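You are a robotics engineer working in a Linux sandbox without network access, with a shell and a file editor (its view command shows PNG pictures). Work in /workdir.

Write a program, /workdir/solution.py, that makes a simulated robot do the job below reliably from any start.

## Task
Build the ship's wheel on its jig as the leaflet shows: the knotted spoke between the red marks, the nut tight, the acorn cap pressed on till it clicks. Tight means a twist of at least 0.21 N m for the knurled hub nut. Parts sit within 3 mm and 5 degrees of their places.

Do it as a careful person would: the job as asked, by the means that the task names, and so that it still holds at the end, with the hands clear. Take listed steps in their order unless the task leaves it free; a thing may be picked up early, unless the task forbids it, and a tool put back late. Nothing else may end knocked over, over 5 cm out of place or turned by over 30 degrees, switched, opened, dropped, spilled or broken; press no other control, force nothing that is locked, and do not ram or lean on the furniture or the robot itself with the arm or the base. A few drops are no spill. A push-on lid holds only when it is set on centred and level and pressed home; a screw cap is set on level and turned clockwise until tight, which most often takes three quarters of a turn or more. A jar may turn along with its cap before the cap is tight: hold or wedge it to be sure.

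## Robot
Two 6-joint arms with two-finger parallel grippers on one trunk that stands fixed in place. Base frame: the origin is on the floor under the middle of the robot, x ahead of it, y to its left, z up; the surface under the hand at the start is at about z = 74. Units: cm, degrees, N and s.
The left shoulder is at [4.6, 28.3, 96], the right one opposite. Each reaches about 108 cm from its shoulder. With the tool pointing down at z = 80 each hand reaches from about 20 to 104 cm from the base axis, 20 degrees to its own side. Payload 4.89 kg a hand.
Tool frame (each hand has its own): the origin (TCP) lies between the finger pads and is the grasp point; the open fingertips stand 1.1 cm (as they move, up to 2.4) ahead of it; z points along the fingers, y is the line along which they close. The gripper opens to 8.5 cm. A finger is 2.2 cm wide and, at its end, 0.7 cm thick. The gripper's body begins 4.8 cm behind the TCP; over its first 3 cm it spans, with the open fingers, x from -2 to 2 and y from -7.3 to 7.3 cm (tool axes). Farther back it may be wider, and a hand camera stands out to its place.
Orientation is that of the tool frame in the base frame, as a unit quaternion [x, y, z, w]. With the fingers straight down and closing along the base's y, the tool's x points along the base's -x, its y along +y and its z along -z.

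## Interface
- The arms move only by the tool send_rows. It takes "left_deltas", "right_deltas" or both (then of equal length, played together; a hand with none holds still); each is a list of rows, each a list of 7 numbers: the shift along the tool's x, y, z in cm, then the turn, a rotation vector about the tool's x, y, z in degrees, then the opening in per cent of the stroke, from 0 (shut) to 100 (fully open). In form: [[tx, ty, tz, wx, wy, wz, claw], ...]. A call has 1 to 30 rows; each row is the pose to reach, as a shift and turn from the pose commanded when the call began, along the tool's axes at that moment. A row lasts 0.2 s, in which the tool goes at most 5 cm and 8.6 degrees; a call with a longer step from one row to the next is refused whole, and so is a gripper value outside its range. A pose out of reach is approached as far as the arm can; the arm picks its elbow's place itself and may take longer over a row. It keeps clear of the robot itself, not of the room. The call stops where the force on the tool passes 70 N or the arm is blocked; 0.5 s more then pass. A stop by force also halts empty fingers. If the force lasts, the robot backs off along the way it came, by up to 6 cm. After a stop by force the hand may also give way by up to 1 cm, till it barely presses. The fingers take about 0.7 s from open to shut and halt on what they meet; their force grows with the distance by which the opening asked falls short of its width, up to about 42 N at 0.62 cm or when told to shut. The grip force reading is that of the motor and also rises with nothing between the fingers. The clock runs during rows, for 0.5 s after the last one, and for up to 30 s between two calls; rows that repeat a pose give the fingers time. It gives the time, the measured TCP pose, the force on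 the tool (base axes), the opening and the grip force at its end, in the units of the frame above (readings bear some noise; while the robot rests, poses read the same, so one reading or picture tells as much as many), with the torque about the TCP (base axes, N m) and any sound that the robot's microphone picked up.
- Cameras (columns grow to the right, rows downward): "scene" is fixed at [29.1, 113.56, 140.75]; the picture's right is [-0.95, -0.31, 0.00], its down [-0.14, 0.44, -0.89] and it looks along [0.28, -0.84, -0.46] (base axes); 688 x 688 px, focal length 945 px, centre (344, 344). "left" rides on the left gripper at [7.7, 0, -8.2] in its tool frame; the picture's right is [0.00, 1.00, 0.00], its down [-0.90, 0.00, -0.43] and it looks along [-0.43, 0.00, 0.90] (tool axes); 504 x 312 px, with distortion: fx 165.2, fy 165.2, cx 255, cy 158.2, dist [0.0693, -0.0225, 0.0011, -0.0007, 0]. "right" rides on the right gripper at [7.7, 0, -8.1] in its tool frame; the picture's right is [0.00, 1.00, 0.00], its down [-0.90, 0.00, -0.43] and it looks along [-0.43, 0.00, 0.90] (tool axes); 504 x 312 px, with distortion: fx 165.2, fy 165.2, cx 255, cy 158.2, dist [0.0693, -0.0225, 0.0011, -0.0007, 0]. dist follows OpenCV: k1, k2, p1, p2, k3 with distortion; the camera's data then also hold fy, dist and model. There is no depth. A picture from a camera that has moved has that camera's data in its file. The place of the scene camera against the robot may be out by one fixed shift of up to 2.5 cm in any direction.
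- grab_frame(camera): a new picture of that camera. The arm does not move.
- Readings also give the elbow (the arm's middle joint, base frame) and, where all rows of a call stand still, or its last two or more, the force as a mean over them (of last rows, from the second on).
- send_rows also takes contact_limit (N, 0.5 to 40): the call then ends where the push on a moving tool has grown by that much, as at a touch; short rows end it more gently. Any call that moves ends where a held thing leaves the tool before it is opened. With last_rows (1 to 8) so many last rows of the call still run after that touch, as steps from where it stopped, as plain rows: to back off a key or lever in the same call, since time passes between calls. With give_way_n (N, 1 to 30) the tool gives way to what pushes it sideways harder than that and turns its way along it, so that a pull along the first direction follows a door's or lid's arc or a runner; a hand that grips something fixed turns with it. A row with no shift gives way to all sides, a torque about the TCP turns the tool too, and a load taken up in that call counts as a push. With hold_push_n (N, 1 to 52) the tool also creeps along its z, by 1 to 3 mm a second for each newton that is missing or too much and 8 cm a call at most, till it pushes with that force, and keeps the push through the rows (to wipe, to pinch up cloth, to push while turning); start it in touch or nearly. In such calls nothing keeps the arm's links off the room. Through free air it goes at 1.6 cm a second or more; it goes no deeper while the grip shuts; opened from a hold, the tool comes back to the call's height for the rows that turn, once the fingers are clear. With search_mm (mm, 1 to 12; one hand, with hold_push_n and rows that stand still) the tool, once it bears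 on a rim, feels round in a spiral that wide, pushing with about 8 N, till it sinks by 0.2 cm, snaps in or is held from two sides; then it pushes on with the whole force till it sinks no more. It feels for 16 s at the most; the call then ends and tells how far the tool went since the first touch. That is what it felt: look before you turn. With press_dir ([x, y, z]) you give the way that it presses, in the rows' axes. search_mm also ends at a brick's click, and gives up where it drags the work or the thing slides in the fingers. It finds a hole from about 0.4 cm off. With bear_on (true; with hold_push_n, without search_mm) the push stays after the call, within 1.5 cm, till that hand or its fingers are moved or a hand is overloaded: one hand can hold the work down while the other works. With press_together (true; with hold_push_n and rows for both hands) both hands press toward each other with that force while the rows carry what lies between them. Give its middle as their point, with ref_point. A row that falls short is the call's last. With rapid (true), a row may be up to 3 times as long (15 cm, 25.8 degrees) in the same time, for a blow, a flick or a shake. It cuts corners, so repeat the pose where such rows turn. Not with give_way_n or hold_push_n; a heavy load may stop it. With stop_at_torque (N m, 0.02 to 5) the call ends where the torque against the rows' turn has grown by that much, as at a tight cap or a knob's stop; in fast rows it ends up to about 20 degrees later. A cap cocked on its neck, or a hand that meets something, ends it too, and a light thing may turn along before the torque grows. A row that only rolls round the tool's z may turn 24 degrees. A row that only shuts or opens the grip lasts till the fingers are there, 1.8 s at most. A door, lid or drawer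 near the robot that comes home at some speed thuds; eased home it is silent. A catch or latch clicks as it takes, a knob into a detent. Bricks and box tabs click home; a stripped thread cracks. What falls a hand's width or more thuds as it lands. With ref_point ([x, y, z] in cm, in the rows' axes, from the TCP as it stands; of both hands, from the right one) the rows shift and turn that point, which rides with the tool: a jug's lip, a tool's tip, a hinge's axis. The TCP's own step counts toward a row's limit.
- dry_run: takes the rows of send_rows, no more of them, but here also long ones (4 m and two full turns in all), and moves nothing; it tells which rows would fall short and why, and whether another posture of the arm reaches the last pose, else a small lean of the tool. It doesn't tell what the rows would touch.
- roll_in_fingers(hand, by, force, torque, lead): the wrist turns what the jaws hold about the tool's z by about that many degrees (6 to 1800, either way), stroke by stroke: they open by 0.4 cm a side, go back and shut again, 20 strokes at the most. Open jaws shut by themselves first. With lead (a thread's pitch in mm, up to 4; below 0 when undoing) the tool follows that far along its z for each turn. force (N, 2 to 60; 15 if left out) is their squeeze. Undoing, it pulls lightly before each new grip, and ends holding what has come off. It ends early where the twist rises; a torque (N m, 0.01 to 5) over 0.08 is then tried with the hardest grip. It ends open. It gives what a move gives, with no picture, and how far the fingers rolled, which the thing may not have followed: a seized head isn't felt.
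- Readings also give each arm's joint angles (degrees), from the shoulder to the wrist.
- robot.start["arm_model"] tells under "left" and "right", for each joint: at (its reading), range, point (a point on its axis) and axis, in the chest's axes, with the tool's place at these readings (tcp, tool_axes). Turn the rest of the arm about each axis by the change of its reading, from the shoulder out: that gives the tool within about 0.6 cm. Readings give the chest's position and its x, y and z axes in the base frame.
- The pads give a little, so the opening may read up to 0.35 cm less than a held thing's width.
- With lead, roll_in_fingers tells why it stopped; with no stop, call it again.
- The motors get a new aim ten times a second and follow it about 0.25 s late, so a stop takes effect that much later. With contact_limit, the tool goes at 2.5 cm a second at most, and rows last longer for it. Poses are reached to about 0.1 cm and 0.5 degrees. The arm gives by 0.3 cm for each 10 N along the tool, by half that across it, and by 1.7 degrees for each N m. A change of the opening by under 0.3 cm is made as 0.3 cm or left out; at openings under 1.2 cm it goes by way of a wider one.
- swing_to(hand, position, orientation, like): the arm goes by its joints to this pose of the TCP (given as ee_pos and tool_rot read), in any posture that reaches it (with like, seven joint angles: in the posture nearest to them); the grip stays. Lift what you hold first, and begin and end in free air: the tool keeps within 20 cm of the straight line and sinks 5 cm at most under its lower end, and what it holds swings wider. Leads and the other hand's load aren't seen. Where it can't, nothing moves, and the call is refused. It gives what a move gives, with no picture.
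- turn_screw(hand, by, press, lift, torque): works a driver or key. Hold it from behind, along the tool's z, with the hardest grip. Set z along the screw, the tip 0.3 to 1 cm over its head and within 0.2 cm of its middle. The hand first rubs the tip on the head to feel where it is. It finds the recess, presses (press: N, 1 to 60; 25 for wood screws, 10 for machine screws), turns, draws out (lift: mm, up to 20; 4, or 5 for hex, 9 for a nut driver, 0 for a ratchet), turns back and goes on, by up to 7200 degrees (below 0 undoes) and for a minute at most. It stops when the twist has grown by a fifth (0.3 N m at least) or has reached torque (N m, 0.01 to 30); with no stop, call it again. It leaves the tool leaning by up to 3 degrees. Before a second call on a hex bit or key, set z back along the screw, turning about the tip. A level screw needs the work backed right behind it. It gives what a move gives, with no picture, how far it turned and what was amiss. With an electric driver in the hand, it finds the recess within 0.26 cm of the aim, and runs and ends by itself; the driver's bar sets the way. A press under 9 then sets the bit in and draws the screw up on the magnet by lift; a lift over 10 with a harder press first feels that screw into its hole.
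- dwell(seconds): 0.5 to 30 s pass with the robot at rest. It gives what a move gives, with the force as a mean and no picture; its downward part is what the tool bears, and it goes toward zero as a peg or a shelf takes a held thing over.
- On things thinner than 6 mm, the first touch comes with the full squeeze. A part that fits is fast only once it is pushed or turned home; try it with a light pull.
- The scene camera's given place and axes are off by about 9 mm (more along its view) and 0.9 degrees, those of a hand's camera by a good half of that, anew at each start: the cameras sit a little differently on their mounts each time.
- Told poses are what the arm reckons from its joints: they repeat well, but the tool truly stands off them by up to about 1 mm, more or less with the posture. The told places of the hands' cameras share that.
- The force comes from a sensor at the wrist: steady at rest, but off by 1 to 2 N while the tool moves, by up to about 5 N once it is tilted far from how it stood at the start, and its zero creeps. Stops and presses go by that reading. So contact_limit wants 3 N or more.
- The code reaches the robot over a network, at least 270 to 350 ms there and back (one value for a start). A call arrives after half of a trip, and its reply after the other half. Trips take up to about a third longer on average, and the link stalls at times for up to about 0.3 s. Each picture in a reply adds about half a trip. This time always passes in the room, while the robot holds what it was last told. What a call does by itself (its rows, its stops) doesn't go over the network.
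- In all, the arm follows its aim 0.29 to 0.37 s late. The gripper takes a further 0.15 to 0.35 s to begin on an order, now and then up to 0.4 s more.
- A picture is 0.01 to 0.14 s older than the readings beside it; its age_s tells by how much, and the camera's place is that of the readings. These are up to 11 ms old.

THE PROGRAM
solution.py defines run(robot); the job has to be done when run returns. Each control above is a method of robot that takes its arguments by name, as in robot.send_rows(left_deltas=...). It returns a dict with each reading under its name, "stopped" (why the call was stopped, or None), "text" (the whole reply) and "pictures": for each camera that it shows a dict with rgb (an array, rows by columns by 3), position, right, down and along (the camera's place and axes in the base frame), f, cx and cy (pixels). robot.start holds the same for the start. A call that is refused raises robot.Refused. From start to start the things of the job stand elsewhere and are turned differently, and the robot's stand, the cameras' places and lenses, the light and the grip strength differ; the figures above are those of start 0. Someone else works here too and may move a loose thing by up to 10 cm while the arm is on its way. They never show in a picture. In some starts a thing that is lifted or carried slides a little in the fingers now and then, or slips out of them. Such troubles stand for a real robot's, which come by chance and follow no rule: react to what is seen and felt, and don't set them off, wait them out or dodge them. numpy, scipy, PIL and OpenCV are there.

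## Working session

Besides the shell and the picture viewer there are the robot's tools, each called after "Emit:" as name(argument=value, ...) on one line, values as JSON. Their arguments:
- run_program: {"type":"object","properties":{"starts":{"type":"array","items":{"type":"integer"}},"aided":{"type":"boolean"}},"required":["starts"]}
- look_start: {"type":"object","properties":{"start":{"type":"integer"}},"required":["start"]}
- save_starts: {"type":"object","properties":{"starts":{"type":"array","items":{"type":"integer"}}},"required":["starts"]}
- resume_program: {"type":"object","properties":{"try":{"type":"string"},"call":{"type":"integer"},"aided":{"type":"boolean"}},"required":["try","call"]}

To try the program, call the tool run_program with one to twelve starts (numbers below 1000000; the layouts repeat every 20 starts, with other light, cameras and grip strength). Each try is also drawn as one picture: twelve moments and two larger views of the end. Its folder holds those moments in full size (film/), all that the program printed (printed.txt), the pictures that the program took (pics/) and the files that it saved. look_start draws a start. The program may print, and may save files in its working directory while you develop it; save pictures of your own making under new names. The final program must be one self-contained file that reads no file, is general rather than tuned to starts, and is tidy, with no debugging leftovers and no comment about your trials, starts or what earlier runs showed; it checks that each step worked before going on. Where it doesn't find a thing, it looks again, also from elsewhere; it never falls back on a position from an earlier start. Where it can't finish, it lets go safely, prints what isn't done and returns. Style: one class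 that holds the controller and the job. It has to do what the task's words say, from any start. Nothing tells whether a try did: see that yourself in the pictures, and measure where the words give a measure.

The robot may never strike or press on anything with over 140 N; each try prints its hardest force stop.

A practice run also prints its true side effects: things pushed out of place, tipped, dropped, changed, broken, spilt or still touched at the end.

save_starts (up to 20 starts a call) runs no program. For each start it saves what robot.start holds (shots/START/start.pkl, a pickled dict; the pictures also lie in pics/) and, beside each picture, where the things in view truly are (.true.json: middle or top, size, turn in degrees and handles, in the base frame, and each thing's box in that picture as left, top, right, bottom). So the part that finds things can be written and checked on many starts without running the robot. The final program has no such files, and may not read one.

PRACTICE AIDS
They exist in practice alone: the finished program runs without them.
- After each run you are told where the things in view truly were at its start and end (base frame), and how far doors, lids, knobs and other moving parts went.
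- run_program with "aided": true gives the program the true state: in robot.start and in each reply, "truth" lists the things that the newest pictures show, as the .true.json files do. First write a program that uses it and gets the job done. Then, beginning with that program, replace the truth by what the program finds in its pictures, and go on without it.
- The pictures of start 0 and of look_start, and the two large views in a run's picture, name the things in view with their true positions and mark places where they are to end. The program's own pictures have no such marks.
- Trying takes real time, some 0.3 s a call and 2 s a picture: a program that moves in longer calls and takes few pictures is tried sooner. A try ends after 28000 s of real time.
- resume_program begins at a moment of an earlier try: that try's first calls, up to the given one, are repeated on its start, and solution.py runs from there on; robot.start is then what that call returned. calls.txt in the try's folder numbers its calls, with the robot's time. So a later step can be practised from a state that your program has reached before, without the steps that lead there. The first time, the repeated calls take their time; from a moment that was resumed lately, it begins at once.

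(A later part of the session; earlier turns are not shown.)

```bash
cd /workdir; cp solution.py tmp/solution_041.py; python3 -m pyflakes solution.py 2>&1 | head; sed -n 1,520p solution.py
```

```text
python3.13: No module named pyflakes
"""Builds the ship's wheel on its jig, in the order of the leaflet.

Each part is found by fitting its known edges to the hand cameras' pictures, is measured again in
the fingers right over its place, is lowered by feel, and is looked at once more after release.
Lengths are in cm, angles in degrees, poses are 4 x 4 matrices in the base frame.
"""
from contextlib import suppress
from itertools import product
from types import SimpleNamespace

import cv2
import numpy as np
from numpy.linalg import inv, norm
from scipy.optimize import least_squares, linear_sum_assignment
from scipy.spatial import ConvexHull, cKDTree
from scipy.spatial.transform import Rotation

HANDS = ("left", "right")
TABLE = 74.0            # rough height of the work top
TRAY = 1.2              # the tray's mat above the work top
JIG_HEIGHT = 1.4        # the jig's face above the mat
JIG_RADIUS = 13.5
SEAT = 0.8              # undersides of spokes and rim pieces above the jig's face
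PLATE_SEAT = 2.6        # underside of the hub plate above the jig's face
STUD_TOP = 6.55
THREAD = 0.75           # the nut meets the thread this far above the plate
PITCH_MM = 1.25
NUT_TORQUE = 0.28       # N m; the job asks for 0.21 at least
STROKE = 8.5            # the gripper's full opening
MOST_INWARD = 38        # an arm that swings farther across would near the parked one
FINGER_TIP = 2.4        # nearly shut fingertips ahead of the TCP


# ---------------------------------------------------------------- poses

def frame(position=(0, 0, 0), yaw=0.0, pitch=0.0, roll=0.0):
    angles = np.radians([yaw, pitch, roll])
    (cy, cp, cr), (sy, sp, sr) = np.cos(angles), np.sin(angles)
    return np.array([[cy * cp, cy * sp * sr - sy * cr, cy * sp * cr + sy * sr, position[0]],
                     [sy * cp, sy * sp * sr + cy * cr, sy * sp * cr - cy * sr, position[1]],
                     [-sp, cp * sr, cp * cr, position[2]], [0, 0, 0, 1]])


def from_twist(twist):
    """The pose given by a shift and a rotation vector."""
    pose = np.eye(4)
    pose[:3, :3] = Rotation.from_rotvec(twist[3:6], degrees=True).as_matrix()
    pose[:3, 3] = twist[:3]
    return pose


def to_twist(pose):
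    return np.r_[pose[:3, 3], Rotation.from_matrix(pose[:3, :3]).as_rotvec(degrees=True)]


def carry(pose, points):
    return np.asarray(points, float) @ pose[:3, :3].T + pose[:3, 3]


def raised(pose, height):
    return frame((0, 0, height)) @ pose


def heading(pose):
    """The turn about the vertical, taken from the y axis, which stays level when a tool tilts."""
    return np.degrees(np.arctan2(-pose[0, 1], pose[1, 1]))


def lean(pose):
    return np.degrees(np.arccos(np.clip(pose[2, 2], -1, 1)))


def turned_apart(pose, other):
    """How much two poses differ in turn, a difference in lean counting most."""
    return norm(pose[:3, :3] - other[:3, :3]) + 2 * norm(pose[:3, 2] - other[:3, 2])


def wrap(angle):
    return (angle + 180.0) % 360.0 - 180.0


def polar(radius, angle, height=0.0):
    return np.array([radius * np.cos(np.radians(angle)), radius * np.sin(np.radians(angle)), height])


def beyond(bounds, places):
    """How far places lie outside a convex outline."""
    return (places @ bounds[:, :2].T + bounds[:, 2]).max(-1)


DOWN = frame(pitch=180)


# ---------------------------------------------------------------- shapes of the parts
# edges: rows of a point and a tangent.  turned: outlines of round bodies, which depend on the eye.
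# solids: convex bodies, each as ten bounding planes, that hide what lies behind them.

def line(a, b, count):
    a, b = np.array(a, float), np.array(b, float)
    along = (np.arange(count)[:, None] + 1.0) / (count + 1.0)
    return np.hstack([a + (b - a) * along, np.tile((b - a) / norm(b - a), (count, 1))])


def outline(corners, spacing):
    pairs = zip(corners, corners[1:] + corners[:1])
    return np.vstack([line(a, b, max(1, round(norm(np.subtract(a, b)) / spacing))) for a, b in pairs])


def arc(radius, height, count, start=0.0, end=360.0, centre=0.0):
    angles = start + (end - start) * (np.arange(count) + 0.5) / count
    return np.array([np.r_[polar(radius, a, height) + (centre, 0, 0), polar(1, a + 90)] for a in angles])


def prism_edges(profile, half_width, spacing):
    """Edges of a profile in the xz plane that is drawn out along y."""
    sides = [outline([(x, y, z) for x, z in profile], spacing) for y in (-half_width, half_width)]
    count = max(1, round(2 * half_width / spacing))
    return np.vstack(sides + [line((x, -half_width, z), (x, half_width, z), count) for x, z in profile])


def block(low, high):
    planes = np.c_[np.vstack([np.eye(3), -np.eye(3)]), np.r_[high, np.negative(low)] - 0.03]
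    return np.vstack([planes, planes[:4]])


def post(radius, bottom, top, centre=0.0):
    sides = [np.r_[polar(1, a), 0.92 * radius + centre * polar(1, a)[0]] for a in range(0, 360, 45)]
    return np.array(sides + [[0, 0, 1, top - 0.03], [0, 0, -1, -bottom - 0.03]])


def turned(origin, axis, stations, radii):
    radii = np.broadcast_to(radii, len(stations)).astype(float)
    return np.array(origin, float), np.array(axis, float), np.c_[stations, radii, np.gradient(radii, stations)]


def shape(edges, solids, round_bodies=()):
    return SimpleNamespace(edges=np.vstack(edges), solids=np.array(solids), turned=list(round_bodies))


def moved_solids(solids, pose):
    normals = solids[..., :3] @ pose[:3, :3].T
    return np.concatenate([normals, (solids[..., 3] + normals @ pose[:3, 3])[..., None]], -1)


def moved(body, pose):
    turn = pose[:3, :3]
    return shape([np.hstack([carry(pose, body.edges[:, :3]), body.edges[:, 3:] @ turn.T])],
                 moved_solids(body.solids, pose),
                 [(carry(pose, origin), turn @ axis, profile) for origin, axis, profile in body.turned])


def joined(bodies):
    return shape([b.edges for b in bodies], np.vstack([b.solids for b in bodies]),
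                 [t for b in bodies for t in b.turned])


def jig_shape():
    """Origin on the hub's axis at the jig's face, x toward the red marks."""
    fork = [(-1.78, 0), (1.78, 0), (1.78, 1.35), (1.06, 1.35),
            (1.06, 0.78), (-1.06, 0.78), (-1.06, 1.35), (-1.78, 1.35)]
    cradle = moved(shape([prism_edges(fork, 0.49, 0.7)],
                         [block((-1.78, -0.49, 0), (1.78, 0.49, 0.78)), block((1.06, -0.49, 0), (1.78, 0.49, 1.35)),
                          block((-1.78, -0.49, 0), (-1.06, 0.49, 1.35))]), frame((12.57, 0, 0), 90))
    pin = shape([np.zeros((0, 6))], [post(0.28, 0, 2.2, 3.4)], [turned((3.4, 0, 0), (0, 0, 1), [1.1, 1.4, 1.7], 0.28)])
    marks = [outline([(5.2, -1.55, 0), (7.77, 0, 0), (5.2, 1.55, 0)], 0.4)]
    marks += [outline([(11.88, 1.91 * s, 0), (12.89, 1.91 * s, 0), (12.89, 4.0 * s, 0), (11.88, 4.0 * s, 0)], 0.4)
              for s in (-1, 1)]
    disc = shape([arc(JIG_RADIUS, 0, 160), arc(4.37, 0.72, 48), arc(4.39, 0, 48), arc(2.05, 2.41, 24)] + marks,
                 [post(JIG_RADIUS, -JIG_HEIGHT, 0), post(4.37, 0, 0.72), post(2.05, 0, 2.41), post(0.43, 0, STUD_TOP)],
                 [turned((0, 0, 0), (0, 0, 1), np.linspace(3.0, 6.2, 9), 0.39)])
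    return joined([disc] + [moved(b, frame(yaw=a)) for a in range(0, 360, 45) for b in (cradle, pin)])


def spoke_shape(knotted):
    """As it lies on the wheel: origin on the hub's axis, level with the underside, x toward the handle."""
    notched = [(8.39, 0.05), (13.24, 0.05), (13.24, 1.8), (11.83, 1.8),
               (11.83, 0.91), (9.3, 0.91), (9.3, 1.8), (8.39, 1.8)]
    root = [(2.3, 0.05), (4.57, 0.05), (4.57, 1.8), (2.3, 1.8)]
    bodies = [turned((0, 0, 0.92), (1, 0, 0), [6.0, 6.4, 6.8, 7.2, 7.6], [0.70, 0.775, 0.775, 0.695, 0.615])]
    if not knotted:
        bodies.append(turned((0, 0, 0.92), (1, 0, 0), [13.7, 14.2, 14.8, 15.4, 16.0, 16.5, 17.0],
                             [0.54, 0.57, 0.66, 0.77, 0.83, 0.81, 0.675]))
    return shape([prism_edges(notched, 0.99, 0.45), prism_edges(root, 0.775, 0.45)]
                 + [arc(0.325, z, 16, centre=3.4) for z in (0, 1.8)],
                 [block((2.3, -0.775, 0), (4.57, 0.775, 1.8)), block((8.39, -0.99, 0), (13.24, 0.99, 0.91)),
                  block((8.39, -0.99, 0), (9.3, 0.99, 1.8)), block((11.83, -0.99, 0), (13.24, 0.99, 1.8)),
                  block((4.5, -0.45, 0.45), (8.4, 0.45, 1.4)), block((13.2, -0.45, 0.45), (17.4, 0.45, 1.4))], bodies)


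def rim_shape():
    """As it lies on the wheel: origin on the hub's axis, level with the underside, x through its middle."""
    inner, outer, lap, top, joint, shoulder = 9.39, 11.75, 0.95, 2.16, 0.09, 1.09

    def end(radius, setback):
        return 22.5 - np.degrees(np.arcsin(setback / radius))

    edges = [arc(r, top, 12, -21, 21) for r in (10.34, 10.85)]
    for r in (inner, outer):
        far, near = end(r, joint), end(r, shoulder)
        edges += [arc(r, top, 18, -far, far), arc(r, 0.05, 10, -near, near)]
        for s in (-1, 1):
            edges += [arc(r, lap, 2, s * near, s * far), line(polar(r, s * far, lap), polar(r, s * far, top), 3),
                      line(polar(r, s * near, 0), polar(r, s * near, lap), 2)]
    for s, (setback, z) in product((-1, 1), ((joint, top), (joint, lap), (shoulder, 0.05))):
        edges.append(line(polar(inner, s * end(inner, setback), z), polar(outer, s * end(outer, setback), z), 6))
    solids = []
    for bottom, setback in ((lap, joint), (0, shoulder)):
        for a in (-16.9, -5.6, 5.6, 16.9):
            slab = moved_solids(block((inner + 0.02, -1.3, bottom), (outer - 0.08, 1.3, top)), frame(yaw=a))
            slab[6:8] = [np.r_[polar(1, s * 112.5), -setback - 0.03] for s in (-1, 1)]
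            solids.append(slab)
    return shape(edges, solids)


def plate_shape():
    return shape([arc(4.19, 0.31, 56), arc(4.19, 0.08, 32),
                  arc(1.45, 1.42, 24), arc(1.45, 0.34, 16), arc(0.515, 1.42, 16)],
                 [post(4.19, 0, 0.31), post(1.45, 0, 1.42)], [turned((0, 0, 0), (0, 0, 1), [0.6, 0.9, 1.2], 1.45)])


def nut_shape():
    return shape([arc(1.65, 1.2, 40), arc(1.65, 0.05, 32), arc(0.41, 1.2, 20)], [post(1.65, 0, 1.2)],
                 [turned((0, 0, 0), (0, 0, 1), [0.3, 0.6, 0.9], 1.68)])


def cap_shape():
    """The dome is a ball: a turned body without an axis of its own."""
    return shape([arc(0.88, 0.05, 24)], [post(0.88, 0, 1.3), post(0.6, 1.2, 1.85)],
                 [turned((0, 0, 0), (0, 0, 1), [0.3, 0.55, 0.8, 1.05], 0.88),
                  turned((0, 0, 1.27), (0, 0, 0), [0, 1], 0.88)])


def gripper_solids(width):
    """What the fingers and their links hide, in the tool frame."""
    half, tip = width / 2, FINGER_TIP + 0.15 - 1.3 * (width / STROKE) ** 3
    finger = [((-1.2, half - 0.08, -3), (1.2, half + 0.85, tip)),
              ((-1.3, half + 0.3, -4), (1.3, half + 1.6, tip - 2.0)),
              ((-1.5, min(half, 0.5 * half + 0.6), -12), (1.5, 8, tip - 4.3))]
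    return np.array([block(low, high) for low, high in finger] + [block((-1.9, -4, -12), (1.9, 4, -4.9))]
                    + [block((a, -e, c), (d, -b, f)) for (a, b, c), (d, e, f) in finger])


def surface_points(body):
    rings = [origin + station * axis + radius * out for origin, axis, profile in body.turned
             for station, radius, _ in profile for out in np.vstack([np.eye(3), -np.eye(3)]) if out @ axis == 0]
    return np.vstack([body.edges[:, :3]] + rings)


def filling(solids, low, high, step):
    """The points of a grid that lie inside these solids."""
    points = np.stack(np.meshgrid(*(np.arange(a, b, step) for a, b in zip(low, high))), -1).reshape(-1, 3)
    return points[np.any([(points @ planes[:, :3].T <= planes[:, 3]).all(1) for planes in solids], 0)]


def grip_site(position, width, height, yaw=0):
    """A cross-section at which a part can be held; its x axis runs along the part."""
    return SimpleNamespace(pose=frame(position, yaw), size=(width, height), is_round=width == height)


def part_kind(body, stuff, length, height, middle, sites, hover, least_match=0.5):
    """sites: the first is the one to seat it by.  hover: the height over its seat at which it is clear of the jig."""
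    inner = filling(body.solids, (-4.4, -4.6, 0.1), (18, 4.7, 2.2), 0.2)
    telltale = inner[norm(inner - (0, 0, height), axis=1) < 0.35] if stuff == "steel" else inner
    return SimpleNamespace(shape=body, stuff=stuff, filling=inner, telltale=telltale, points=surface_points(body),
                           length=length, height=height,
                           middle=np.array([middle, 0, height / 2]), sites=sites, hover=hover,
                           least_match=least_match, is_round=middle == 0)


JIG = jig_shape()
JIG_POINTS = np.vstack([surface_points(JIG), arc(0.4, STUD_TOP, 6)[:, :3]]
                       + [arc(r, 0, int(6 * r))[:, :3] for r in range(5, 13)])
HUB_FILLING = filling(JIG.solids[1:3], (-5, -5, 0), (5, 5, 3), 0.2)
STUD_FILLING = filling(JIG.solids[3:4], (-0.6, -0.6, 2.4), (0.6, 0.6, STUD_TOP), 0.2)
SPOKE_SITES = [grip_site((x, 0, 0.9), width, height) for x, width, height
               in ((9.5, 2.0, 1.8), (12.3, 2.0, 1.8), (6.7, 1.55, 1.55), (3.4, 1.55, 1.8), (15.9, 1.66, 1.66))]
RIM_SITES = [grip_site(polar(10.55, a, 1.1), 2.5, 2.2, a + 90) for a in (0, -7, 7, -14, 14)]
KINDS = {
    "king spoke": part_kind(spoke_shape(True), "wood", 15.4, 1.8, 9.9, SPOKE_SITES[:4], 2.5, least_match=0.42),
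    "spoke": part_kind(spoke_shape(False), "wood", 15.2, 1.8, 9.9, SPOKE_SITES, 2.5),
    "rim piece": part_kind(rim_shape(), "wood", 9.0, 2.2, 10.25, RIM_SITES, 3.0),
    "hub plate": part_kind(plate_shape(), "brass", 8.4, 1.42, 0, [grip_site((0, 0, 0.86), 2.9, 1.12)], 4.9),
    "nut": part_kind(nut_shape(), "steel", 3.4, 1.2, 0, [grip_site((0, 0, 0.6), 3.3, 1.2)], 3.5, least_match=0.42),
    "cap": part_kind(cap_shape(), "brass", 1.8, 2.15, 0, [grip_site((0, 0, 1.175), 1.8, 1.95)], 2.0),
}
KINDS["spoke"].points = KINDS["king spoke"].points = np.vstack([KINDS["spoke"].points, (17.6, 0, 0.9), (5.3, 0, 1.5)])

# The leaflet's steps: a part's name and its seats in the jig's frame.
STEPS = [
    ("king spoke", [frame((0, 0, SEAT))]),
    ("spoke", [frame((0, 0, SEAT), yaw) for yaw in range(45, 360, 45)]),
    ("rim piece", [frame((0, 0, SEAT), yaw + 22.5) for yaw in range(0, 360, 90)]),
    ("rim piece", [frame((0, 0, SEAT), yaw + 67.5) for yaw in range(0, 360, 90)]),
    ("hub plate", [frame((0, 0, PLATE_SEAT))]),
    ("nut", [frame((0, 0, PLATE_SEAT + 1.3))]),
    ("cap", [frame((0, 0, STUD_TOP - 1.2))]),
]


# ---------------------------------------------------------------- fitting shapes to pictures

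def told_pose(picture):
    u, _, vt = np.linalg.svd(np.column_stack([picture["right"], picture["down"], picture["along"]]))
    pose = np.eye(4)
    pose[:3, :3] = u @ vt
    pose[:3, 3] = picture["position"]
    return pose


def edge_channels(rgb):
    """Brightness and two colour differences, on a scale that brings out what lies in shadow."""
    red, green, blue = np.moveaxis(183 * ((rgb + 6) / 116) ** 0.6, 2, 0)
    return np.dstack([(red + green + blue) / 3, 1.6 * (red - green), green - blue]).astype(np.float32)


def make_view(picture, tcp, correction, mount, width):
    """A hand camera's picture with its corrected pose and the channels that edges are sought in.

    The camera's told place is a little off the tool's readings. Moves go by those, so the view is tied to them.
    """
    tool = told_pose(picture) @ inv(mount)
    tool[:3, 3] = tcp
    told = tool @ mount
    rgb = np.array(picture["rgb"], np.float32)
    rgb *= 110.0 / max(np.percentile(rgb[:200].mean(2), 70), 20.0)
    return SimpleNamespace(told=told, pose=told @ correction, tool=tool, rgb=rgb, channels=edge_channels(rgb),
                           dist=np.array(picture.get("dist", np.zeros(5)), float),
                           focal=np.array([picture["f"], picture.get("fy", picture["f"])]),
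                           centre=np.array([picture["cx"], picture["cy"]]) - 0.5,
                           fingers=moved_solids(gripper_solids(width), tool))


def project(view, points):
    """Pixels of points; what is behind the camera or far off its axis lands outside the picture."""
    local = (points - view.pose[:3, 3]) @ view.pose[:3, :3]
    depth = np.maximum(local[..., 2], 1e-3)
    x, y = local[..., 0] / depth, local[..., 1] / depth
    k1, k2, p1, p2, k3 = view.dist
    r2 = np.minimum(x * x + y * y, 2.8)
    radial = 1 + r2 * (k1 + r2 * (k2 + r2 * k3))
    pixels = np.stack([x * radial + 2 * p1 * x * y + p2 * (r2 + 2 * x * x),
                       y * radial + 2 * p2 * x * y + p1 * (r2 + 2 * y * y)], -1) * view.focal + view.centre
    return np.where((r2 < 2.8)[..., None], pixels, -50.0)


def inside(view, pixels, margin=4):
    return np.all((pixels > margin) & (pixels < np.array(view.rgb.shape[1::-1]) - 1 - margin), -1)


def sample(image, pixels, mode=cv2.INTER_LINEAR):
    pixels = np.asarray(pixels, np.float32)
    return cv2.remap(image, pixels[..., 0], pixels[..., 1], mode, borderMode=cv2.BORDER_REPLICATE)


def hidden(points, eye, solids):
    covered = np.zeros(len(points), bool)
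    for first in range(0, len(solids), 16):
        planes = solids[first:first + 16]
        normals = planes[..., :3].reshape(-1, 3).T
        room = planes[..., 3].ravel() - points @ normals
        rate = (eye - points) @ normals
        rate[np.abs(rate) < 1e-9] = 1e-9
        at, rate = (room / rate).reshape(len(points), len(planes), 10), rate.reshape(len(points), len(planes), 10)
        covered |= (np.where(rate < 0, at, 0).max(2) < np.where(rate > 0, at, 1).min(2)).any(1)
    return covered


def contour(origin, axis, profile, eye):
    """Where the lines of sight graze a turned body."""
    station, radius, slope = profile.T
    ball = not axis.any()
    height = (eye - origin) @ axis
    toward = eye - origin - height * axis
    distance = norm(toward) + 1e-9
    toward = toward / distance
    side = np.cross((0, 0, 1) if ball else axis, toward) + 1e-9
    side /= norm(side)
    if ball:
        up, sine = np.cross(toward, side), radius[0] / distance
        a = np.linspace(0.1, np.pi - 0.1, 16)[:, None]
        ring = sine * toward + np.sqrt(1 - sine * sine) * (np.cos(a) * side + np.sin(a) * up)
        return np.hstack([origin + radius[0] * ring, np.cos(a) * up - np.sin(a) * side])
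    cosine = (radius + slope * (height - station)) / distance
    rows = []
    for sign in (-1, 1):
        out = cosine[:, None] * toward + sign * np.sqrt(np.maximum(1 - cosine ** 2, 0))[:, None] * side
        rows.append(np.hstack([origin + station[:, None] * axis + radius[:, None] * out,
                               axis + slope[:, None] * out])[np.abs(cosine) < 1])
    return np.vstack(rows)


def visible_edges(view, body, pose, blockers=()):
    """The edge samples of a body, in its own frame, that this view can show."""
    to_body = inv(pose)
    eye = carry(to_body, view.pose[:3, 3])
    edges = np.vstack([body.edges] + [contour(*t, eye) for t in body.turned])
    edges = edges[inside(view, project(view, carry(pose, edges[:, :3])))]
    for solids in [body.solids] + [moved_solids(s, to_body) for s in (view.fingers, *blockers)]:
        edges = edges[~hidden(edges[:, :3], eye, solids)]
    return edges


def pixel_normals(view, points, tangents):
    pixels = project(view, points)
    along = project(view, points + 0.01 * tangents) - pixels
    along /= norm(along, axis=-1, keepdims=True) + 1e-12
    return pixels, np.stack([-along[..., 1], along[..., 0]], -1)


def nearest_edges(view, pixels, normals, reach):
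    """For each pixel, the offset along its normal of the likeliest edge, and how clear that edge is."""
    count = 2 * int(np.ceil(2.2 * reach + 1.5))
    steps = 0.5 * np.arange(-count, count + 1)
    across = pixels[:, None] + steps[:, None] * normals[:, None]
    along = (normals[:, ::-1] * (1, -1))[:, None]
    values = sum(sample(view.channels, across + k * along, cv2.INTER_CUBIC) for k in (-1, 0, 1)) / 3
    slope = norm(values[:, 3:] + values[:, 2:-1] - values[:, 1:-2] - values[:, :-3], axis=2) / 2
    steps = (steps[3:] + steps[:-3]) / 2
    peak = (slope[:, 1:-1] >= slope[:, 2:]) & (slope[:, 1:-1] > slope[:, :-2])
    merit = np.sqrt(slope[:, 1:-1]) * peak * np.exp(-0.5 * (steps[1:-1] / reach) ** 2)
    row, best = np.arange(len(pixels)), merit.argmax(1) + 1
    before, top, after = slope[row, best - 1], slope[row, best], slope[row, best + 1]
    between = np.clip(0.5 * (before - after) / np.minimum(before - 2 * top + after, -1e-6), -0.5, 0.5)
    return steps[best] + 0.5 * between, np.clip((top - 5) / 15, 0, 1) * (merit.max(1) > 0)


def edge_errors(view, body, pose, pivot, blockers, reach):
    """For each visible edge sample: its rate in pixels by each part of a twist, its offset, clarity and normal."""
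    edges = visible_edges(view, body, pose, blockers)
    if len(edges) < 4:
        return np.zeros((0, 10))
    points = carry(pose, edges[:, :3])
    pixels, normals = pixel_normals(view, points, edges[:, 3:] @ pose[:3, :3].T)
    pull = np.column_stack([((project(view, points + 1e-3 * axis) - pixels) * normals).sum(1) / 1e-3
                            for axis in pivot[:3, :3].T])
    return np.column_stack([pull, np.radians(np.cross(carry(inv(pivot), points), pull)),
                            *nearest_edges(view, pixels, normals, reach), normals])


def fit(views, body, pose, pivot, slack, blockers=(), reaches=(3, 2, 1.4, 1, 0.8), start=np.zeros(6)):
    """Moves a body till its edges lie on those of the pictures.

    It shifts along and turns about the axes of pivot, each as freely as slack says. The result's
    match is the share of its visible edges that the pictures bear out, edges along and across weighing alike.
    """
    local, twist = inv(pivot) @ pose, np.array(start, float)
    stiffness = np.diag(1.0 / np.square(slack))
    for reach in reaches:
        now = pivot @ from_twist(twist) @ local
        seen = [edge_errors(view, body, now, pivot @ frame(twist[:3]), blockers, reach) for view in views]
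        rows = np.vstack(seen)
        if len(rows) < 12:
            return SimpleNamespace(pose=now, match=0.0, count=len(rows))
        jacobian, offset, clear, step = rows[:, :6], rows[:, 6], rows[:, 7], np.zeros(6)
        for _ in range(6):
            weight = 2.0 * clear / (1 + ((jacobian @ step - offset) / (0.4 * reach)) ** 2)
            step = np.linalg.solve(jacobian.T @ (jacobian * weight[:, None]) + stiffness,
                                   jacobian.T @ (weight * offset) - stiffness @ twist)
        twist += step
    share = np.concatenate([((normals @ inv(normals.T @ normals + 0.5 * np.eye(2))) * normals).sum(1) * len(normals)
                            for normals in (errors[:, 8:] for errors in seen)]) / (2 * len(rows))
    match = share @ (np.minimum(2 * clear, 1) * np.exp(-((jacobian @ step - offset) / 0.85) ** 2))
    return SimpleNamespace(pose=pivot @ from_twist(twist) @ local, match=float(match), count=len(rows) // len(views))


def search(view, body, pose, pivot, slack, spans, blockers=(), tries=4):
    """As fit, from the most promising of a grid of twists; spans holds the values of each component."""
    twists = np.array(list(product(*spans)), float)
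    edges = visible_edges(view, body, pose, blockers)
    if len(edges) < 12:
        return fit([view], body, pose, pivot, slack, blockers)
    edges = edges[::1 + len(edges) // 120]
    local = inv(pivot) @ pose
    turns = pivot[:3, :3] @ Rotation.from_rotvec(twists[:, 3:], degrees=True).as_matrix()
    points = carry(local, edges[:, :3]) @ turns.transpose(0, 2, 1) + carry(pivot, twists[:, :3])[:, None]
    pixels, normals = pixel_normals(view, points, edges[:, 3:] @ local[:3, :3].T @ turns.transpose(0, 2, 1))
    smooth = cv2.GaussianBlur(view.channels, (0, 0), 1.0)
    slope = norm(sample(smooth, pixels + 1.3 * normals) - sample(smooth, pixels - 1.3 * normals), axis=2)
    merit = (np.minimum(slope, 30) * inside(view, pixels)).mean(1)
    step = np.array([abs(span[1] - span[0]) if len(span) > 1 else 1.0 for span in spans])
    results = [fit([view], body, pose, pivot, slack, blockers)]
    for _ in range(tries):
        best = twists[merit.argmax()]
        results.append(fit([view], body, pose, pivot, slack, blockers, (2, 1.4, 1, 0.8), best))
        merit[np.all(np.abs(twists - best) < 1.5 * step, 1)] = 0
    return max(results, key=lambda result: result.match * min(result.count, len(edges)))


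def span(half, step):
    return np.arange(-half, half + step / 2, step)


# ---------------------------------------------------------------- finding things in a view from above

CELL = 0.2
VOXEL = 0.3
COLOUR_AXES = np.array([(1, -1, 0), (0, 1, -1), (1 / 3, 1 / 3, 1 / 3)]).T     # red, yellow and light from log RGB


def plan_view(view, centre, half_size, height):
    """The picture as seen from straight above, if all of it lay at this height. Rows run along x."""
    x, y = np.meshgrid(centre[0] + span(half_size[0], CELL), centre[1] + span(half_size[1], CELL), indexing="ij")
    points = np.dstack([x, y, np.full_like(x, height)])
    pixels = project(view, points)
    coarse = points[::3, ::3]
    covered = hidden(coarse.reshape(-1, 3), view.pose[:3, 3], view.fingers).reshape(coarse.shape[:2])
    covered = np.kron(cv2.dilate(covered.astype(np.uint8), np.ones((3, 3))), np.ones((3, 3)))[:x.shape[0], :x.shape[1]]
    colour = np.log(sample(cv2.GaussianBlur(view.rgb, (0, 0), 0.6), pixels) + 8)
    return SimpleNamespace(points=points, seen=inside(view, pixels, 2) & (covered == 0), light=colour.mean(2),
                           red=colour[..., 0] - colour[..., 1], yellow=colour[..., 1] - colour[..., 2])


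def ring(inner, outer):
    axis = span(CELL * np.ceil(outer / CELL), CELL)
    radius = np.hypot(*np.meshgrid(axis, axis))
    return ((radius >= inner) & (radius <= outer)).astype(np.float32)


def mean_under(plan, values, kernel, least=0.6):
    """The mean of the seen values under a kernel, at each cell; nan where too little is seen."""
```

```bash
cd /workdir; sed -n 520,1000p solution.py
```

```text
    """The mean of the seen values under a kernel, at each cell; nan where too little is seen."""
    kernel = kernel / kernel.sum()
    share, total = (cv2.filter2D(image.astype(np.float32), -1, kernel, borderType=cv2.BORDER_CONSTANT)
                    for image in (plan.seen, values * plan.seen))
    return np.where(share > least, total / np.maximum(share, 1e-3), np.nan)


def peaks(score, least, spacing, most):
    score, found = np.nan_to_num(score, nan=-9.0).astype(np.float32), []
    while len(found) < most and score.max() > least:
        cell = np.unravel_index(score.argmax(), score.shape)
        found.append(cell)
        cv2.circle(score, (int(cell[1]), int(cell[0])), int(spacing / CELL), -9.0, -1)
    return found


def find_jig(view, body, near, half_size):
    """The jig's pose: a warm disc on a grey mat, turned so that its red marks match. None if it isn't there."""
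    plan = plan_view(view, near, (half_size, half_size), near[2])
    warm = np.minimum(plan.yellow + plan.red, np.percentile((plan.yellow + plan.red)[plan.seen], 15) + 0.4)
    score = mean_under(plan, warm, ring(11.5, 13.2), 0.45) - mean_under(plan, warm, ring(13.8, 15.5), 0.45)
    marks = np.array([(5.8, -0.6, 0), (5.8, 0.6, 0), (6.6, 0, 0), (12.4, 3, 0), (12.4, -3, 0)])
    for cell in peaks(score, 0.12, 5, 3):
        centre = plan.points[cell]
        poses = [frame(centre, yaw) for yaw in range(0, 360, 2)]
        spots = np.array([carry(pose, marks) for pose in poses])
        redness = sample(plan.red * plan.seen, ((spots - plan.points[0, 0])[..., 1::-1]) / CELL).mean(1)
        pose = poses[redness.argmax()]
        found = fit([view], body, pose, pose, (1, 1, 1, 1, 1, 3), reaches=(5, 4, 3, 2, 1.4, 1, 0.8))
        if found.match > 0.4 and redness.max() > np.median(redness) + 0.15:
            return found.pose
    return None


def footprint(name):
    """Corners of a wooden part's outline from above, about its middle."""
    if name == "rim piece":
        corners = [polar(r, a)[:2] for r, angles in ((9.4, span(22, 5.5)), (11.75, -span(22, 5.5))) for a in angles]
    else:
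        half = [(2.3, 0.8), (4.6, 0.8), (5, 0.6), (6.6, 0.8), (8.3, 0.6),
                (8.4, 1), (13.2, 1), (13.3, 0.55), (16.2, 0.85), (17.5, 0.4)]
        corners = half + [(x, -y) for x, y in half[::-1]]
    return np.array(corners) - KINDS[name].middle[:2]


def wood_guesses(plan, wood, name):
    """Places and turns at which the outline of a wooden part fits the wood-coloured cells."""
    size = 2 * int((KINDS[name].length / 2 + 1.5) / CELL) + 1
    scores, yaws = [], range(0, 360 if name == "rim piece" else 180, 6)
    for yaw in yaws:
        corners = footprint(name) @ frame(yaw=yaw)[:2, :2].T / CELL + size // 2
        core = cv2.fillPoly(np.zeros((size, size), np.float32), [np.int32(16 * corners[:, ::-1])], 1.0, shift=4)
        around = cv2.dilate(core, np.uint8(ring(0, 1.0))) - cv2.dilate(core, np.uint8(ring(0, 0.3)))
        scores.append(mean_under(plan, wood, core, 0.75) - 0.8 * mean_under(plan, wood, around))
    scores = np.nan_to_num(scores, nan=-9.0)
    score, guesses = scores.max(0).astype(np.float32), []
    while len(guesses) < 14 and score.max() > 0.42:
        cell = np.unravel_index(score.argmax(), score.shape)
        yaw = yaws[scores[:, cell[0], cell[1]].argmax()]
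        guesses.append((plan.points[cell], yaw))
        corners = np.int32(footprint(name) @ frame(yaw=yaw)[:2, :2].T / CELL + cell)[:, ::-1]
        cv2.polylines(cv2.fillPoly(score, [corners], -9.0), [corners], True, -9.0, int(2 / CELL))
    return guesses


def mat_colour(plan, jig):
    """The colour of the mat round the jig."""
    radius = norm(plan.points[..., :2] - jig[:2, 3], axis=2)
    close = plan.seen & (radius > JIG_RADIUS + 0.7) & (radius < 2 * JIG_RADIUS)
    if close.sum() < 200:
        close = plan.seen
    warm = plan.red + plan.yellow
    mat = close & (warm < np.percentile(warm[close], 25))
    return np.median(plan.red[mat]), np.median(plan.yellow[mat]), np.percentile(plan.light[mat], 70)


def part_guesses(plan, jig, names):
    """Rough places and turns of things that look like these parts."""
    red, yellow, light = np.moveaxis(np.dstack([plan.red, plan.yellow, plan.light]) - mat_colour(plan, jig), 2, 0)
    off_jig = norm(plan.points[..., :2] - jig[:2, 3], axis=2) > JIG_RADIUS
    glare = np.clip((light - 0.3) / 0.15, 0, 1) * off_jig
    wood = np.maximum(np.clip((red - 0.3 * yellow - 0.12) / 0.2, 0, 1), glare)
    brass = np.maximum(np.clip((yellow - 0.7 * red - 0.15) / 0.2, 0, 1), glare)
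    guesses = []
    for name in {"spoke" if "spoke" in name else name for name in names}:
        if name == "nut":
            bright = mean_under(plan, light, ring(0.6, 1.3)) - mean_under(plan, light, ring(0, 0.25))
            cells = peaks(bright - 3 * mean_under(plan, np.maximum(red, yellow), ring(0.6, 1.3)), 0.25, 1.5, 3)
        elif KINDS[name].is_round:
            radius = KINDS[name].length / 2
            around = mean_under(plan, np.maximum(brass, wood), ring(radius + 0.5, radius + 1.3))
            cells = peaks(mean_under(plan, brass, ring(0, radius)) - around, 0.4, radius + 1, 3)
        else:
            guesses += [(name, *guess) for guess in wood_guesses(plan, wood, name)]
            continue
        guesses += [(name, plan.points[cell], 0) for cell in cells]
    return guesses


def has_knot(view, pose):
    """Whether a spoke's handle is wound with pale cord; None if the view doesn't show the handle."""
    side = polar(1, np.degrees(np.arctan2(pose[0, 0], -pose[1, 0])))
    handle, neck = (np.array([carry(pose, (x, 0, 0.92)) + y * side
                              for x in np.linspace(*ends, 9) for y in span(0.45, 0.15)])
                    for ends in ((14.6, 16.2), (5.8, 8.0)))
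    if not inside(view, project(view, handle)).all() or hidden(handle, view.pose[:3, 3], view.fingers).any():
        return None
    cord, wood = (np.log(sample(view.rgb, project(view, spots)[None])[0] + 8) for spots in (handle, neck))
    less_red = cord[:, 0] - cord[:, 1] < 0.55 * np.percentile(wood[:, 0] - wood[:, 1], 70)
    lighter = cord[:, 1] > np.median(wood[:, 1]) + 0.4
    return bool(np.mean(less_red & lighter) > 0.4)


def lying_pose(name, middle, yaw, floor):
    return frame((middle[0], middle[1], floor), yaw) @ frame((-KINDS[name].middle[0], 0, 0))


def fit_lying(view, name, pose, spread=0.6, blockers=()):
    """Fits a part that rests on something level near this pose."""
    kind = KINDS[name]
    pivot = frame(carry(pose, kind.middle))
    turns = [0] if kind.is_round else span(10 * spread, 2)
    spans = (span(spread, 0.15), span(spread, 0.15), [0], [0], [0], turns)
    slack = (1, 1, 0.04, 0.3, 0.3, 1e-3 if kind.is_round else 10)
    return search(view, kind.shape, pose, pivot, slack, spans, blockers, tries=2)


def fit_held(view, name, pose, site):
    """Fits a part in the fingers. A slide or a swing is believed only where it fits clearly better than none."""
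    kind, curved = KINDS[name], name == "rim piece"
    centre = site.pose[:3, 3]
    pivot = frame(carry(pose, centre * (0, 0, 1) if curved else centre), heading(view.tool))
    results = []
    for slid, swung in product((False, True), (False,) if name == "cap" else (False, True)):
        along, give = span(1.5 if slid else 0.3, 0.15), 0.8 if slid else 0.15
        spans = [along, [0], span(1.05, 0.15) - 0.6 if slid else [0], [0], span(12, 2) if swung else [0], [0]]
        slack = [give, 0.1, 0.8 if slid else 0.06, 1, 6 if swung else 0.7, 0.7]
        if curved:      # it slides along its own arc
            spans[0], spans[5] = [0], np.degrees(along / norm(centre))
            slack[0], slack[5] = 0.1, np.degrees(give / norm(centre))
        found = search(view, kind.shape, pose, pivot, slack, spans, tries=2 + 2 * slid)
        results.append((found.match - (0.1 if kind.is_round else 0.035) * (slid + swung), found))
    return max(results, key=lambda result: result[0])[1]


def new_part(name, found):
    return SimpleNamespace(name=name, pose=found.pose, match=found.match, count=found.count)


def without(things, *unwanted):
    return [thing for thing in things if not any(thing is other for other in unwanted)]


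def points_of(part):
    return carry(part.pose, KINDS[part.name].points)


def middle_of(part):
    return carry(part.pose, KINDS[part.name].middle)


def solids_of(parts):
    return [moved_solids(KINDS[part.name].shape.solids, part.pose) for part in parts]


def overlap(a, b):
    """Whether two parts would take up the same room."""
    small, large = sorted((a, b), key=lambda part: KINDS[part.name].length)
    if large.name == "hub plate":
        return norm(middle_of(a) - middle_of(b)) < 4
    return np.mean(cKDTree(points_of(large)).query(points_of(small))[0] < 0.7) > 0.25


def recognise(view, jig, names, blockers):
    """The parts of these kinds that a view shows lying on the mat."""
    floor = jig[2, 3] - JIG_HEIGHT
    plan = plan_view(view, (jig[0, 3], view.pose[1, 3]), (22, 28), floor + 1.3)
    fits = []
    for name, middle, yaw in part_guesses(plan, jig, names):
        if norm(middle[:2] - jig[:2, 3]) < JIG_RADIUS:
            continue
        turns = (0,) if KINDS[name].is_round else (0, 180)
        name = "king spoke" if name == "spoke" else name
        found = max((fit_lying(view, name, lying_pose(name, middle, yaw + turn, floor), blockers=blockers)
                     for turn in turns), key=lambda found: found.match * found.count)
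        if name == "king spoke":
            name = {True: name, False: "spoke"}.get(has_knot(view, found.pose))
        if name and found.match > 0.35:
            found = fit_lying(view, name, found.pose, 0.9 if found.match < 0.75 else 0.15, blockers)
            if found.match > KINDS[name].least_match:
                fits.append(new_part(name, found))
    parts = []
    for part in sorted(fits, key=lambda part: -part.match * part.count):
        if not any(overlap(part, other) for other in parts):
            parts.append(part)
    return parts


def hand_eye(sightings):
    """The camera's true pose against its told one, and the jig's pose, from views that each show the jig."""
    spots = np.array([polar(12.5, a) for a in range(0, 360, 30)] + [polar(3, a, 2) for a in range(0, 360, 90)])

    def errors(twists):
        correction, jig = from_twist(twists[:6]), sightings[0][1] @ from_twist(twists[6:])
        rows = [0.3 * twists[:6], 10 * np.degrees(jig[:2, 2])]
        for view, seen in sightings:
            pixels = project(view, carry(seen, spots))
            shown = inside(view, pixels)
            expected = project(view, carry(view.pose @ inv(view.told @ correction) @ jig, spots))
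            rows.append((expected - pixels)[shown].ravel())
        return np.concatenate(rows)

    twists = least_squares(errors, np.zeros(12), loss="soft_l1").x
    return from_twist(twists[:6]), sightings[0][1] @ from_twist(twists[6:]), np.median(np.abs(errors(twists)[8:]))


# ---------------------------------------------------------------- finding a part that has fallen, in any attitude

def known_stuff(jig, parts):
    """What is known to be there, as what it looks like and points that fill it, from the lowest up."""
    marks = np.array([(x, y, 0) for x, y in product(span(13, 0.2), span(4, 0.2))
                      if 5 < x < 8 - 1.6 * abs(y) or x > 11.7])
    known = [("wood", carry(jig, marks)), ("brass", carry(jig, HUB_FILLING))]
    known += [(KINDS[part.name].stuff, carry(part.pose, KINDS[part.name].filling))
              for part in sorted(parts, key=lambda part: part.pose[2, 3])]
    return known + [("steel", carry(jig, STUD_FILLING))]


def colour_evidence(view, jig, name, known):
    """For each pixel, from -1 to 1, whether it shows a part of this kind other than the known ones."""
    mat = mat_colour(plan_view(view, (jig[0, 3], view.pose[1, 3]), (22, 28), jig[2, 3] - JIG_HEIGHT), jig)
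    red, yellow, light = np.moveaxis(np.log(cv2.GaussianBlur(view.rgb, (0, 0), 0.6) + 8) @ COLOUR_AXES - mat, 2, 0)
    wood = np.clip((red - 0.35 * yellow - 0.13) / 0.12, 0, 1)
    brass = np.clip((yellow - 0.3) / 0.12, 0, 1) * (1 - wood)
    grey = np.clip((0.16 - yellow) / 0.08, 0, 1) * (1 - wood)
    glare, lit = grey * (light > 0.2), np.clip((light + 1.8) / 0.3, 0, 1)
    stuff = KINDS[name].stuff
    if stuff == "wood":
        evidence = lit * (cv2.morphologyEx(2 * wood + np.maximum(brass, glare), cv2.MORPH_CLOSE, np.ones((6, 6))) - 1)
    elif stuff == "brass":
        evidence = lit * (2 * brass + 0.7 * np.maximum(glare, 1 - wood - brass - grey) - 1)
    else:       # steel mirrors what is round it, so the nut is told by its dark hole
        hole = cv2.morphologyEx(light, cv2.MORPH_BLACKHAT, np.ones((13, 13)))
        evidence = (hole - 0.4) * (1 - cv2.blur(wood, (15, 15)))

    # 0 where nothing is known to lie, 1 where something else does, 2 where the colour proves nothing.
    behind = np.zeros(evidence.shape, np.uint8)
    fingers = filling(moved_solids(view.fingers, inv(view.tool)), (-2, -7, -4), (2, 7, 3), 0.15)
    for other, points in known + [(stuff, carry(view.tool, fingers))]:
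        mask, pixels = np.zeros_like(behind), project(view, points)
        mask[tuple(np.int32(pixels[inside(view, pixels, 0), ::-1] + 0.5).T)] = 1
        behind[cv2.dilate(mask, np.ones((5, 5))) > 0] = 1 + (other == stuff)
    return np.choose(behind, [evidence, np.maximum(evidence, 0), 0.15 * (evidence > 0)]).astype(np.float32)


def colour_room(views, jig, name, known, centre, mat):
    """A grid of points round a centre, and for each how far the views agree that such a part is there."""
    floor = jig[2, 3] - JIG_HEIGHT
    axes = centre[0] + span(18, VOXEL), centre[1] + span(18, VOXEL), floor + np.arange(-VOXEL, 10, VOXEL)
    cells = np.stack(np.meshgrid(*axes, indexing="ij"), -1)
    votes = voters = 0
    for view in views:
        pixels = project(view, cells).reshape(len(cells), -1, 2)
        shown = inside(view, pixels, 1)
        votes, voters = votes + sample(colour_evidence(view, jig, name, known), pixels) * shown, voters + shown
    merit = (votes / np.maximum(voters, 3)).reshape(cells.shape[:3])
    ground = cells[:, :, :1, :2]
    likely = (beyond(mat, ground) < 1) * np.interp(norm(ground - centre[:2], axis=-1), (8, 20), (1, 0.5))
    merit = np.where(merit > 0, np.abs(merit) ** 1.5 * likely, merit)
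    merit[voxel_of(cells, np.vstack([points for _, points in known]))] = -1
    merit[(norm(cells[..., :2] - jig[:2, 3], axis=-1) < JIG_RADIUS) & (cells[..., 2] < jig[2, 3])] = -1
    merit[[0, -1]] = merit[:, [0, -1]] = merit[:, :, [0, -1]] = -1
    return cells, merit


def voxel_of(cells, points):
    index = np.clip(np.rint((points - cells[0, 0, 0]) / VOXEL), 0, np.array(cells.shape[:3]) - 1)
    return tuple(np.moveaxis(index.astype(int), -1, 0))


def apart(name, pose, other):
    """How far two poses of a part differ."""
    points = [(0, 0, 0), (0, 0, 2)] if KINDS[name].is_round else KINDS[name].points[::5]
    return norm(carry(pose, points) - carry(other, points), axis=1).mean()


def stray_guesses(name, cells, merit, dice, upright):
    """Poses in which a part fills the likeliest room, found by climbing from many random ones."""
    kind = KINDS[name]
    body = dice.permutation(kind.telltale)[:80] - kind.middle

    def scores(turns, places, points=body):
        leaning = upright * np.maximum(0.8 - turns[..., 2, 2], 0)
        return merit[voxel_of(cells, points @ turns.swapaxes(-1, -2) + places[..., None, :])].mean(-1) - leaning

    odds = np.maximum(merit.ravel(), 1e-4).astype(float)
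    turns = Rotation.random(80000, random_state=dice).as_matrix()
    if name != "cap":
        turns = turns[turns[:, 2, 2] > 0.6 if kind.is_round else np.abs(turns[:, 2] @ kind.sites[0].pose[:3, 0]) < 0.75]
    places = dice.choice(cells.reshape(-1, 3), len(turns), p=odds / odds.sum())
    places -= np.einsum("nij,nj->ni", turns, dice.choice(body, len(turns)))
    best = np.argsort(-scores(turns, places, body[:20]))[:500]
    turns, places = turns[best], places[best]
    for size in np.geomspace(0.7, 0.1, 12):
        steps = size * dice.normal(size=(len(turns), 20, 6)) * (np.arange(20) > 0)[:, None]
        twists = Rotation.from_rotvec(min(3 / kind.length, 0.6) * steps[..., 3:].reshape(-1, 3)).as_matrix()
        turns, places = turns[:, None] @ twists.reshape(-1, 20, 3, 3), places[:, None] + 0.6 * steps[..., :3]
        best = np.arange(len(turns)), scores(turns, places).argmax(1)
        turns, places = turns[best], places[best]
    guesses, score = [], scores(turns, places)
    for i in np.argsort(-score):
        pose = np.vstack([np.c_[turns[i], places[i] - turns[i] @ kind.middle], (0, 0, 0, 1)])
        if score[i] > 0.04 and len(guesses) < 70 and all(apart(name, pose, other) > 0.7 for other in guesses):
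            guesses.append(pose)
    return guesses


def variations(name, dice):
    """Changes of a part's pose that lead out of a nearly right fit: flips, rolls, slides along itself, and chance."""
    axis = frame(KINDS[name].middle, heading(KINDS[name].sites[0].pose))
    changes = [frame(yaw=yaw, roll=roll) for yaw, roll in product((0, 180), range(0, 360, 45))]
    changes += [from_twist(twist) for twist in dice.normal(0, (0.8, 0.4, 0.4, 25, 8, 5), (30, 6))]
    return ([axis @ change @ inv(axis) for change in changes]
            + [frame(yaw=5.4 * slide) if name == "rim piece" else frame((slide, 0, 0)) for slide in span(2.2, 0.4)])


def find_stray(views, jig, name, parts, centre, mat):
    """A part of this kind, other than the known ones, that these views show near a centre; or None."""
    kind, dice = KINDS[name], np.random.default_rng(0)
    cells, merit = colour_room(views, jig, name, known_stuff(jig, parts), centre, mat)
    solids = np.vstack([moved_solids(JIG.solids, jig)] + solids_of(parts))
    few = views if kind.is_round else views[:3]

    def tried(pose, views, reaches=(3, 2, 1.4, 1)):
        pivot = frame(carry(pose, kind.middle))
        near = solids[(solids[..., :3] @ pivot[:3, 3] - solids[..., 3]).max(1) < kind.length / 2 + 2]
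        found = fit(views, kind.shape, pose, pivot, (1, 1, 1, 15, 15, 15), [near], reaches)
        found.colour = merit[voxel_of(cells, carry(found.pose, kind.telltale))].mean()
        found.worth = found.match * np.clip(found.colour, 0, 0.4) ** 0.3 * found.count ** 0.3
        return found

    def best_of(fits):
        return max(fits, key=lambda found: found.worth)

    results = []
    for upright in (False, True, False, True, False):
        fits = [tried(pose, few) for pose in stray_guesses(name, cells, merit, dice, upright)]
        for _ in range(4 if fits else 0):
            start = best_of(fits)
            fits += [tried(start.pose @ change, few) for change in variations(name, dice)]
            if best_of(fits).worth < 1.02 * start.worth:
                break
        fits.sort(key=lambda found: -found.worth)
        results += [tried(found.pose, views, (1.4, 1, 0.8)) for found in fits[:6]]
        if not results or best_of(results).match > 0.65 or upright and max(found.colour for found in results) < 0.2:
            break
    if not results or (best := best_of(results)).match < kind.least_match + 0.04 or best.colour < 0.12:
        return None
    if name == "king spoke":
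        knots = [has_knot(view, best.pose) for view in views]
        name = name if knots.count(True) >= knots.count(False) else "spoke"
    best.pose = at_rest(name, best.pose, jig[2, 3] - JIG_HEIGHT)
    return new_part(name, best)


def find_on_hub(views, jig, name, parts):
    """A round part that has fallen over or against the stud, or on to the plate, where colour tells nothing."""
    kind, seat = KINDS[name], next(seats[0] for other, seats in STEPS if other == name)
    poses = [raised(seat, height) for height in (0, 0.4, 0.8)]
    if name == "cap":
        poses += [frame(polar(r, a, PLATE_SEAT + 0.2)) for r, a in product((2.6, 3.2, 3.8), range(0, 360, 10))]
    blockers = [moved_solids(JIG.solids, jig)] + solids_of(parts)
    fits = [fit(views, kind.shape, jig @ pose, jig @ pose, (0.3, 0.3, 0.1, 1, 1, 1e-3), blockers) for pose in poses]
    for turn, slope in product(range(0, 360, 15), (30, 35, 41, 48) if name == "hub plate" else ()):
        past_stud = (STUD_TOP - PLATE_SEAT) / np.sin(np.radians(slope)) - kind.length / 2
        pose = jig @ frame((0, 0, STUD_TOP), turn, pitch=slope) @ frame((past_stud, 0, 0))
        fits.append(fit(views, kind.shape, pose, pose, (1, 1, 1, 10, 10, 1e-3), blockers, (4, 3, 2, 1.4, 1, 0.8)))
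    best = max(fits, key=lambda found: found.match * (found.count > 25))
    return new_part(name, best) if best.match > 0.42 else None


def at_rest(name, pose, floor):
    """A measured pose, set level if it is nearly so on the mat; a round part is spun till its x axis is level."""
    kind = KINDS[name]
    middle, angle = carry(pose, kind.middle), lean(pose)
    if angle < (15 if kind.is_round else 5) and middle[2] < floor + kind.height / 2 + 0.35:
        return lying_pose(name, middle, heading(pose), floor)
    if not kind.is_round:
        return pose
    toppled = name == "cap" and abs(angle - 90) < 35
    yaw = np.degrees(np.arctan2(pose[0, 2], -pose[1, 2]))
    return frame(middle, yaw, roll=90 if toppled else angle) @ frame(-kind.middle)


# ---------------------------------------------------------------- reach, room and grips

TILTS = (0, 8, -8, 15, -15, 22, -22, 30, -30, 38, -38)
ROLLS = (0, 5, -5, 10, -10, 15, -15)


def arm_links(start, hand):
    """The lengths that limit an arm's reach, from its joint model."""
    model = start["arm_model"][hand]
    joints, across = np.array(model["point"]), np.array(model["axis"][1])
    along = np.array(model["tool_axes"][2])
    wrist = joints[6] + along * ((joints[5] - joints[6]) @ along)

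    def length(a, b):
        return norm(np.cross(b - a, across))

    return SimpleNamespace(base=np.r_[joints[0, :2], joints[1, 2]] + start["chest position"],
                           offset=(wrist - joints[0]) @ across, forearm_end=length(joints[4], wrist),
                           span=length(joints[1], joints[3]) + length(joints[3], joints[4]),
                           hand=(model["tcp"] - wrist) @ along, inward=1 if hand == "right" else -1)


def posture(arm, pose):
    """At a tool pose: the stretch the arm has to spare, its wrist's roll, its plane's bearing, its forearm's height."""
    wrist = pose[:3, 3] - arm.hand * pose[:3, 2] - arm.base
    bearing = np.degrees(np.arctan2(wrist[1], wrist[0]) - np.arcsin(arm.offset / max(np.hypot(*wrist[:2]), 20)))
    across = polar(1, bearing + 90)
    ahead = np.cross(pose[:3, 2], across)
    ahead /= norm(ahead)
    forearm_end = wrist - arm.forearm_end * ahead
    return SimpleNamespace(spare=arm.span - norm(forearm_end - arm.offset * across), bearing=bearing,
                           roll=np.degrees(np.arctan2(pose[:3, 1] @ ahead, -pose[:3, 0] @ ahead)),
                           height=forearm_end[2] + arm.base[2] - TABLE)


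def can_reach(arm, *poses, spare=1.1):
    """Whether these poses lie within the arm's stretch and roll, and keep it clear of the table and the other arm."""
    return all(stand.spare > spare and abs(stand.roll) < 170 - 2 * spare and stand.height > 14
               and arm.inward * stand.bearing < MOST_INWARD for stand in (posture(arm, pose) for pose in poses))


def pulled_in(arm, pose):
    """The pose, drawn toward the shoulder as far as it is out of reach."""
    stand = posture(arm, pose)
    return frame(polar(1.05 * min(stand.spare - 1.0, 0), stand.bearing)) @ pose


def way_between(arm, start, goal, step):
    """Poses one row apart. The tool turns about the vertical whichever way its wrist allows."""
    first, last = posture(arm, start), posture(arm, goal)
    by_wrist = first.roll - last.roll + last.bearing - first.bearing
    swing = by_wrist + wrap(heading(goal) - heading(start) - by_wrist)
    rest = np.r_[0, 0, 0, to_twist(inv(frame(yaw=swing) @ start) @ goal)[3:]]
    shift = goal[:3, 3] - start[:3, 3]
    count = int(np.ceil(max(norm(shift) / step, (abs(swing) + norm(rest)) / 7.6, 1)))
    poses = []
    for share in np.arange(1, count + 1) / count:
        pose = frame(yaw=share * swing) @ start @ from_twist(share * rest)
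        pose[:3, 3] = start[:3, 3] + share * shift
        poses.append(pose)
    return poses


def hand_tiers(opening):
    """The hand as boxes that widen toward the wrist: half their size along x and y, and their end along z."""
    half = opening / 2
    return [(1.1, half + 0.75, FINGER_TIP), (1.1, half + 1.3, 1.8), (1.3, half + 1.6, 0.2),
            (2, half + 2.8, -1.6), (2, 7.3, -4.8)]


def hand_points(opening):
    """The lowest corners of the fingers, their links and the camera, in the tool frame."""
    tiers = hand_tiers(opening) + [(1.1, opening / 2, FINGER_TIP)]
    return np.array([(sx * x, sy * y, z) for x, y, z in tiers for sx in (-1, 0, 1) for sy in (-1, 1)]
                    + [(x, y, -5.5) for x in (5, 7.5, 10) for y in (-2, 0, 2)])


def hand_room(tool, opening, points):
    """How far the nearest of these points is from the hand, the space between its fingers included."""
    x, y, z = carry(inv(tool), points).T
    gaps = [np.maximum(np.maximum(np.abs(x) - a, np.abs(y) - b), z - c).min()
            for a, b, c in hand_tiers(opening) + [(3.8, 3.8, -4.8)]]
    return min(*gaps, np.sqrt((x - 7.7) ** 2 + y ** 2 + (z + 8.2) ** 2).min() - 3)


def height_map(points, floor, margin):
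    """A function that gives the top of what stands within a margin of each place."""
```

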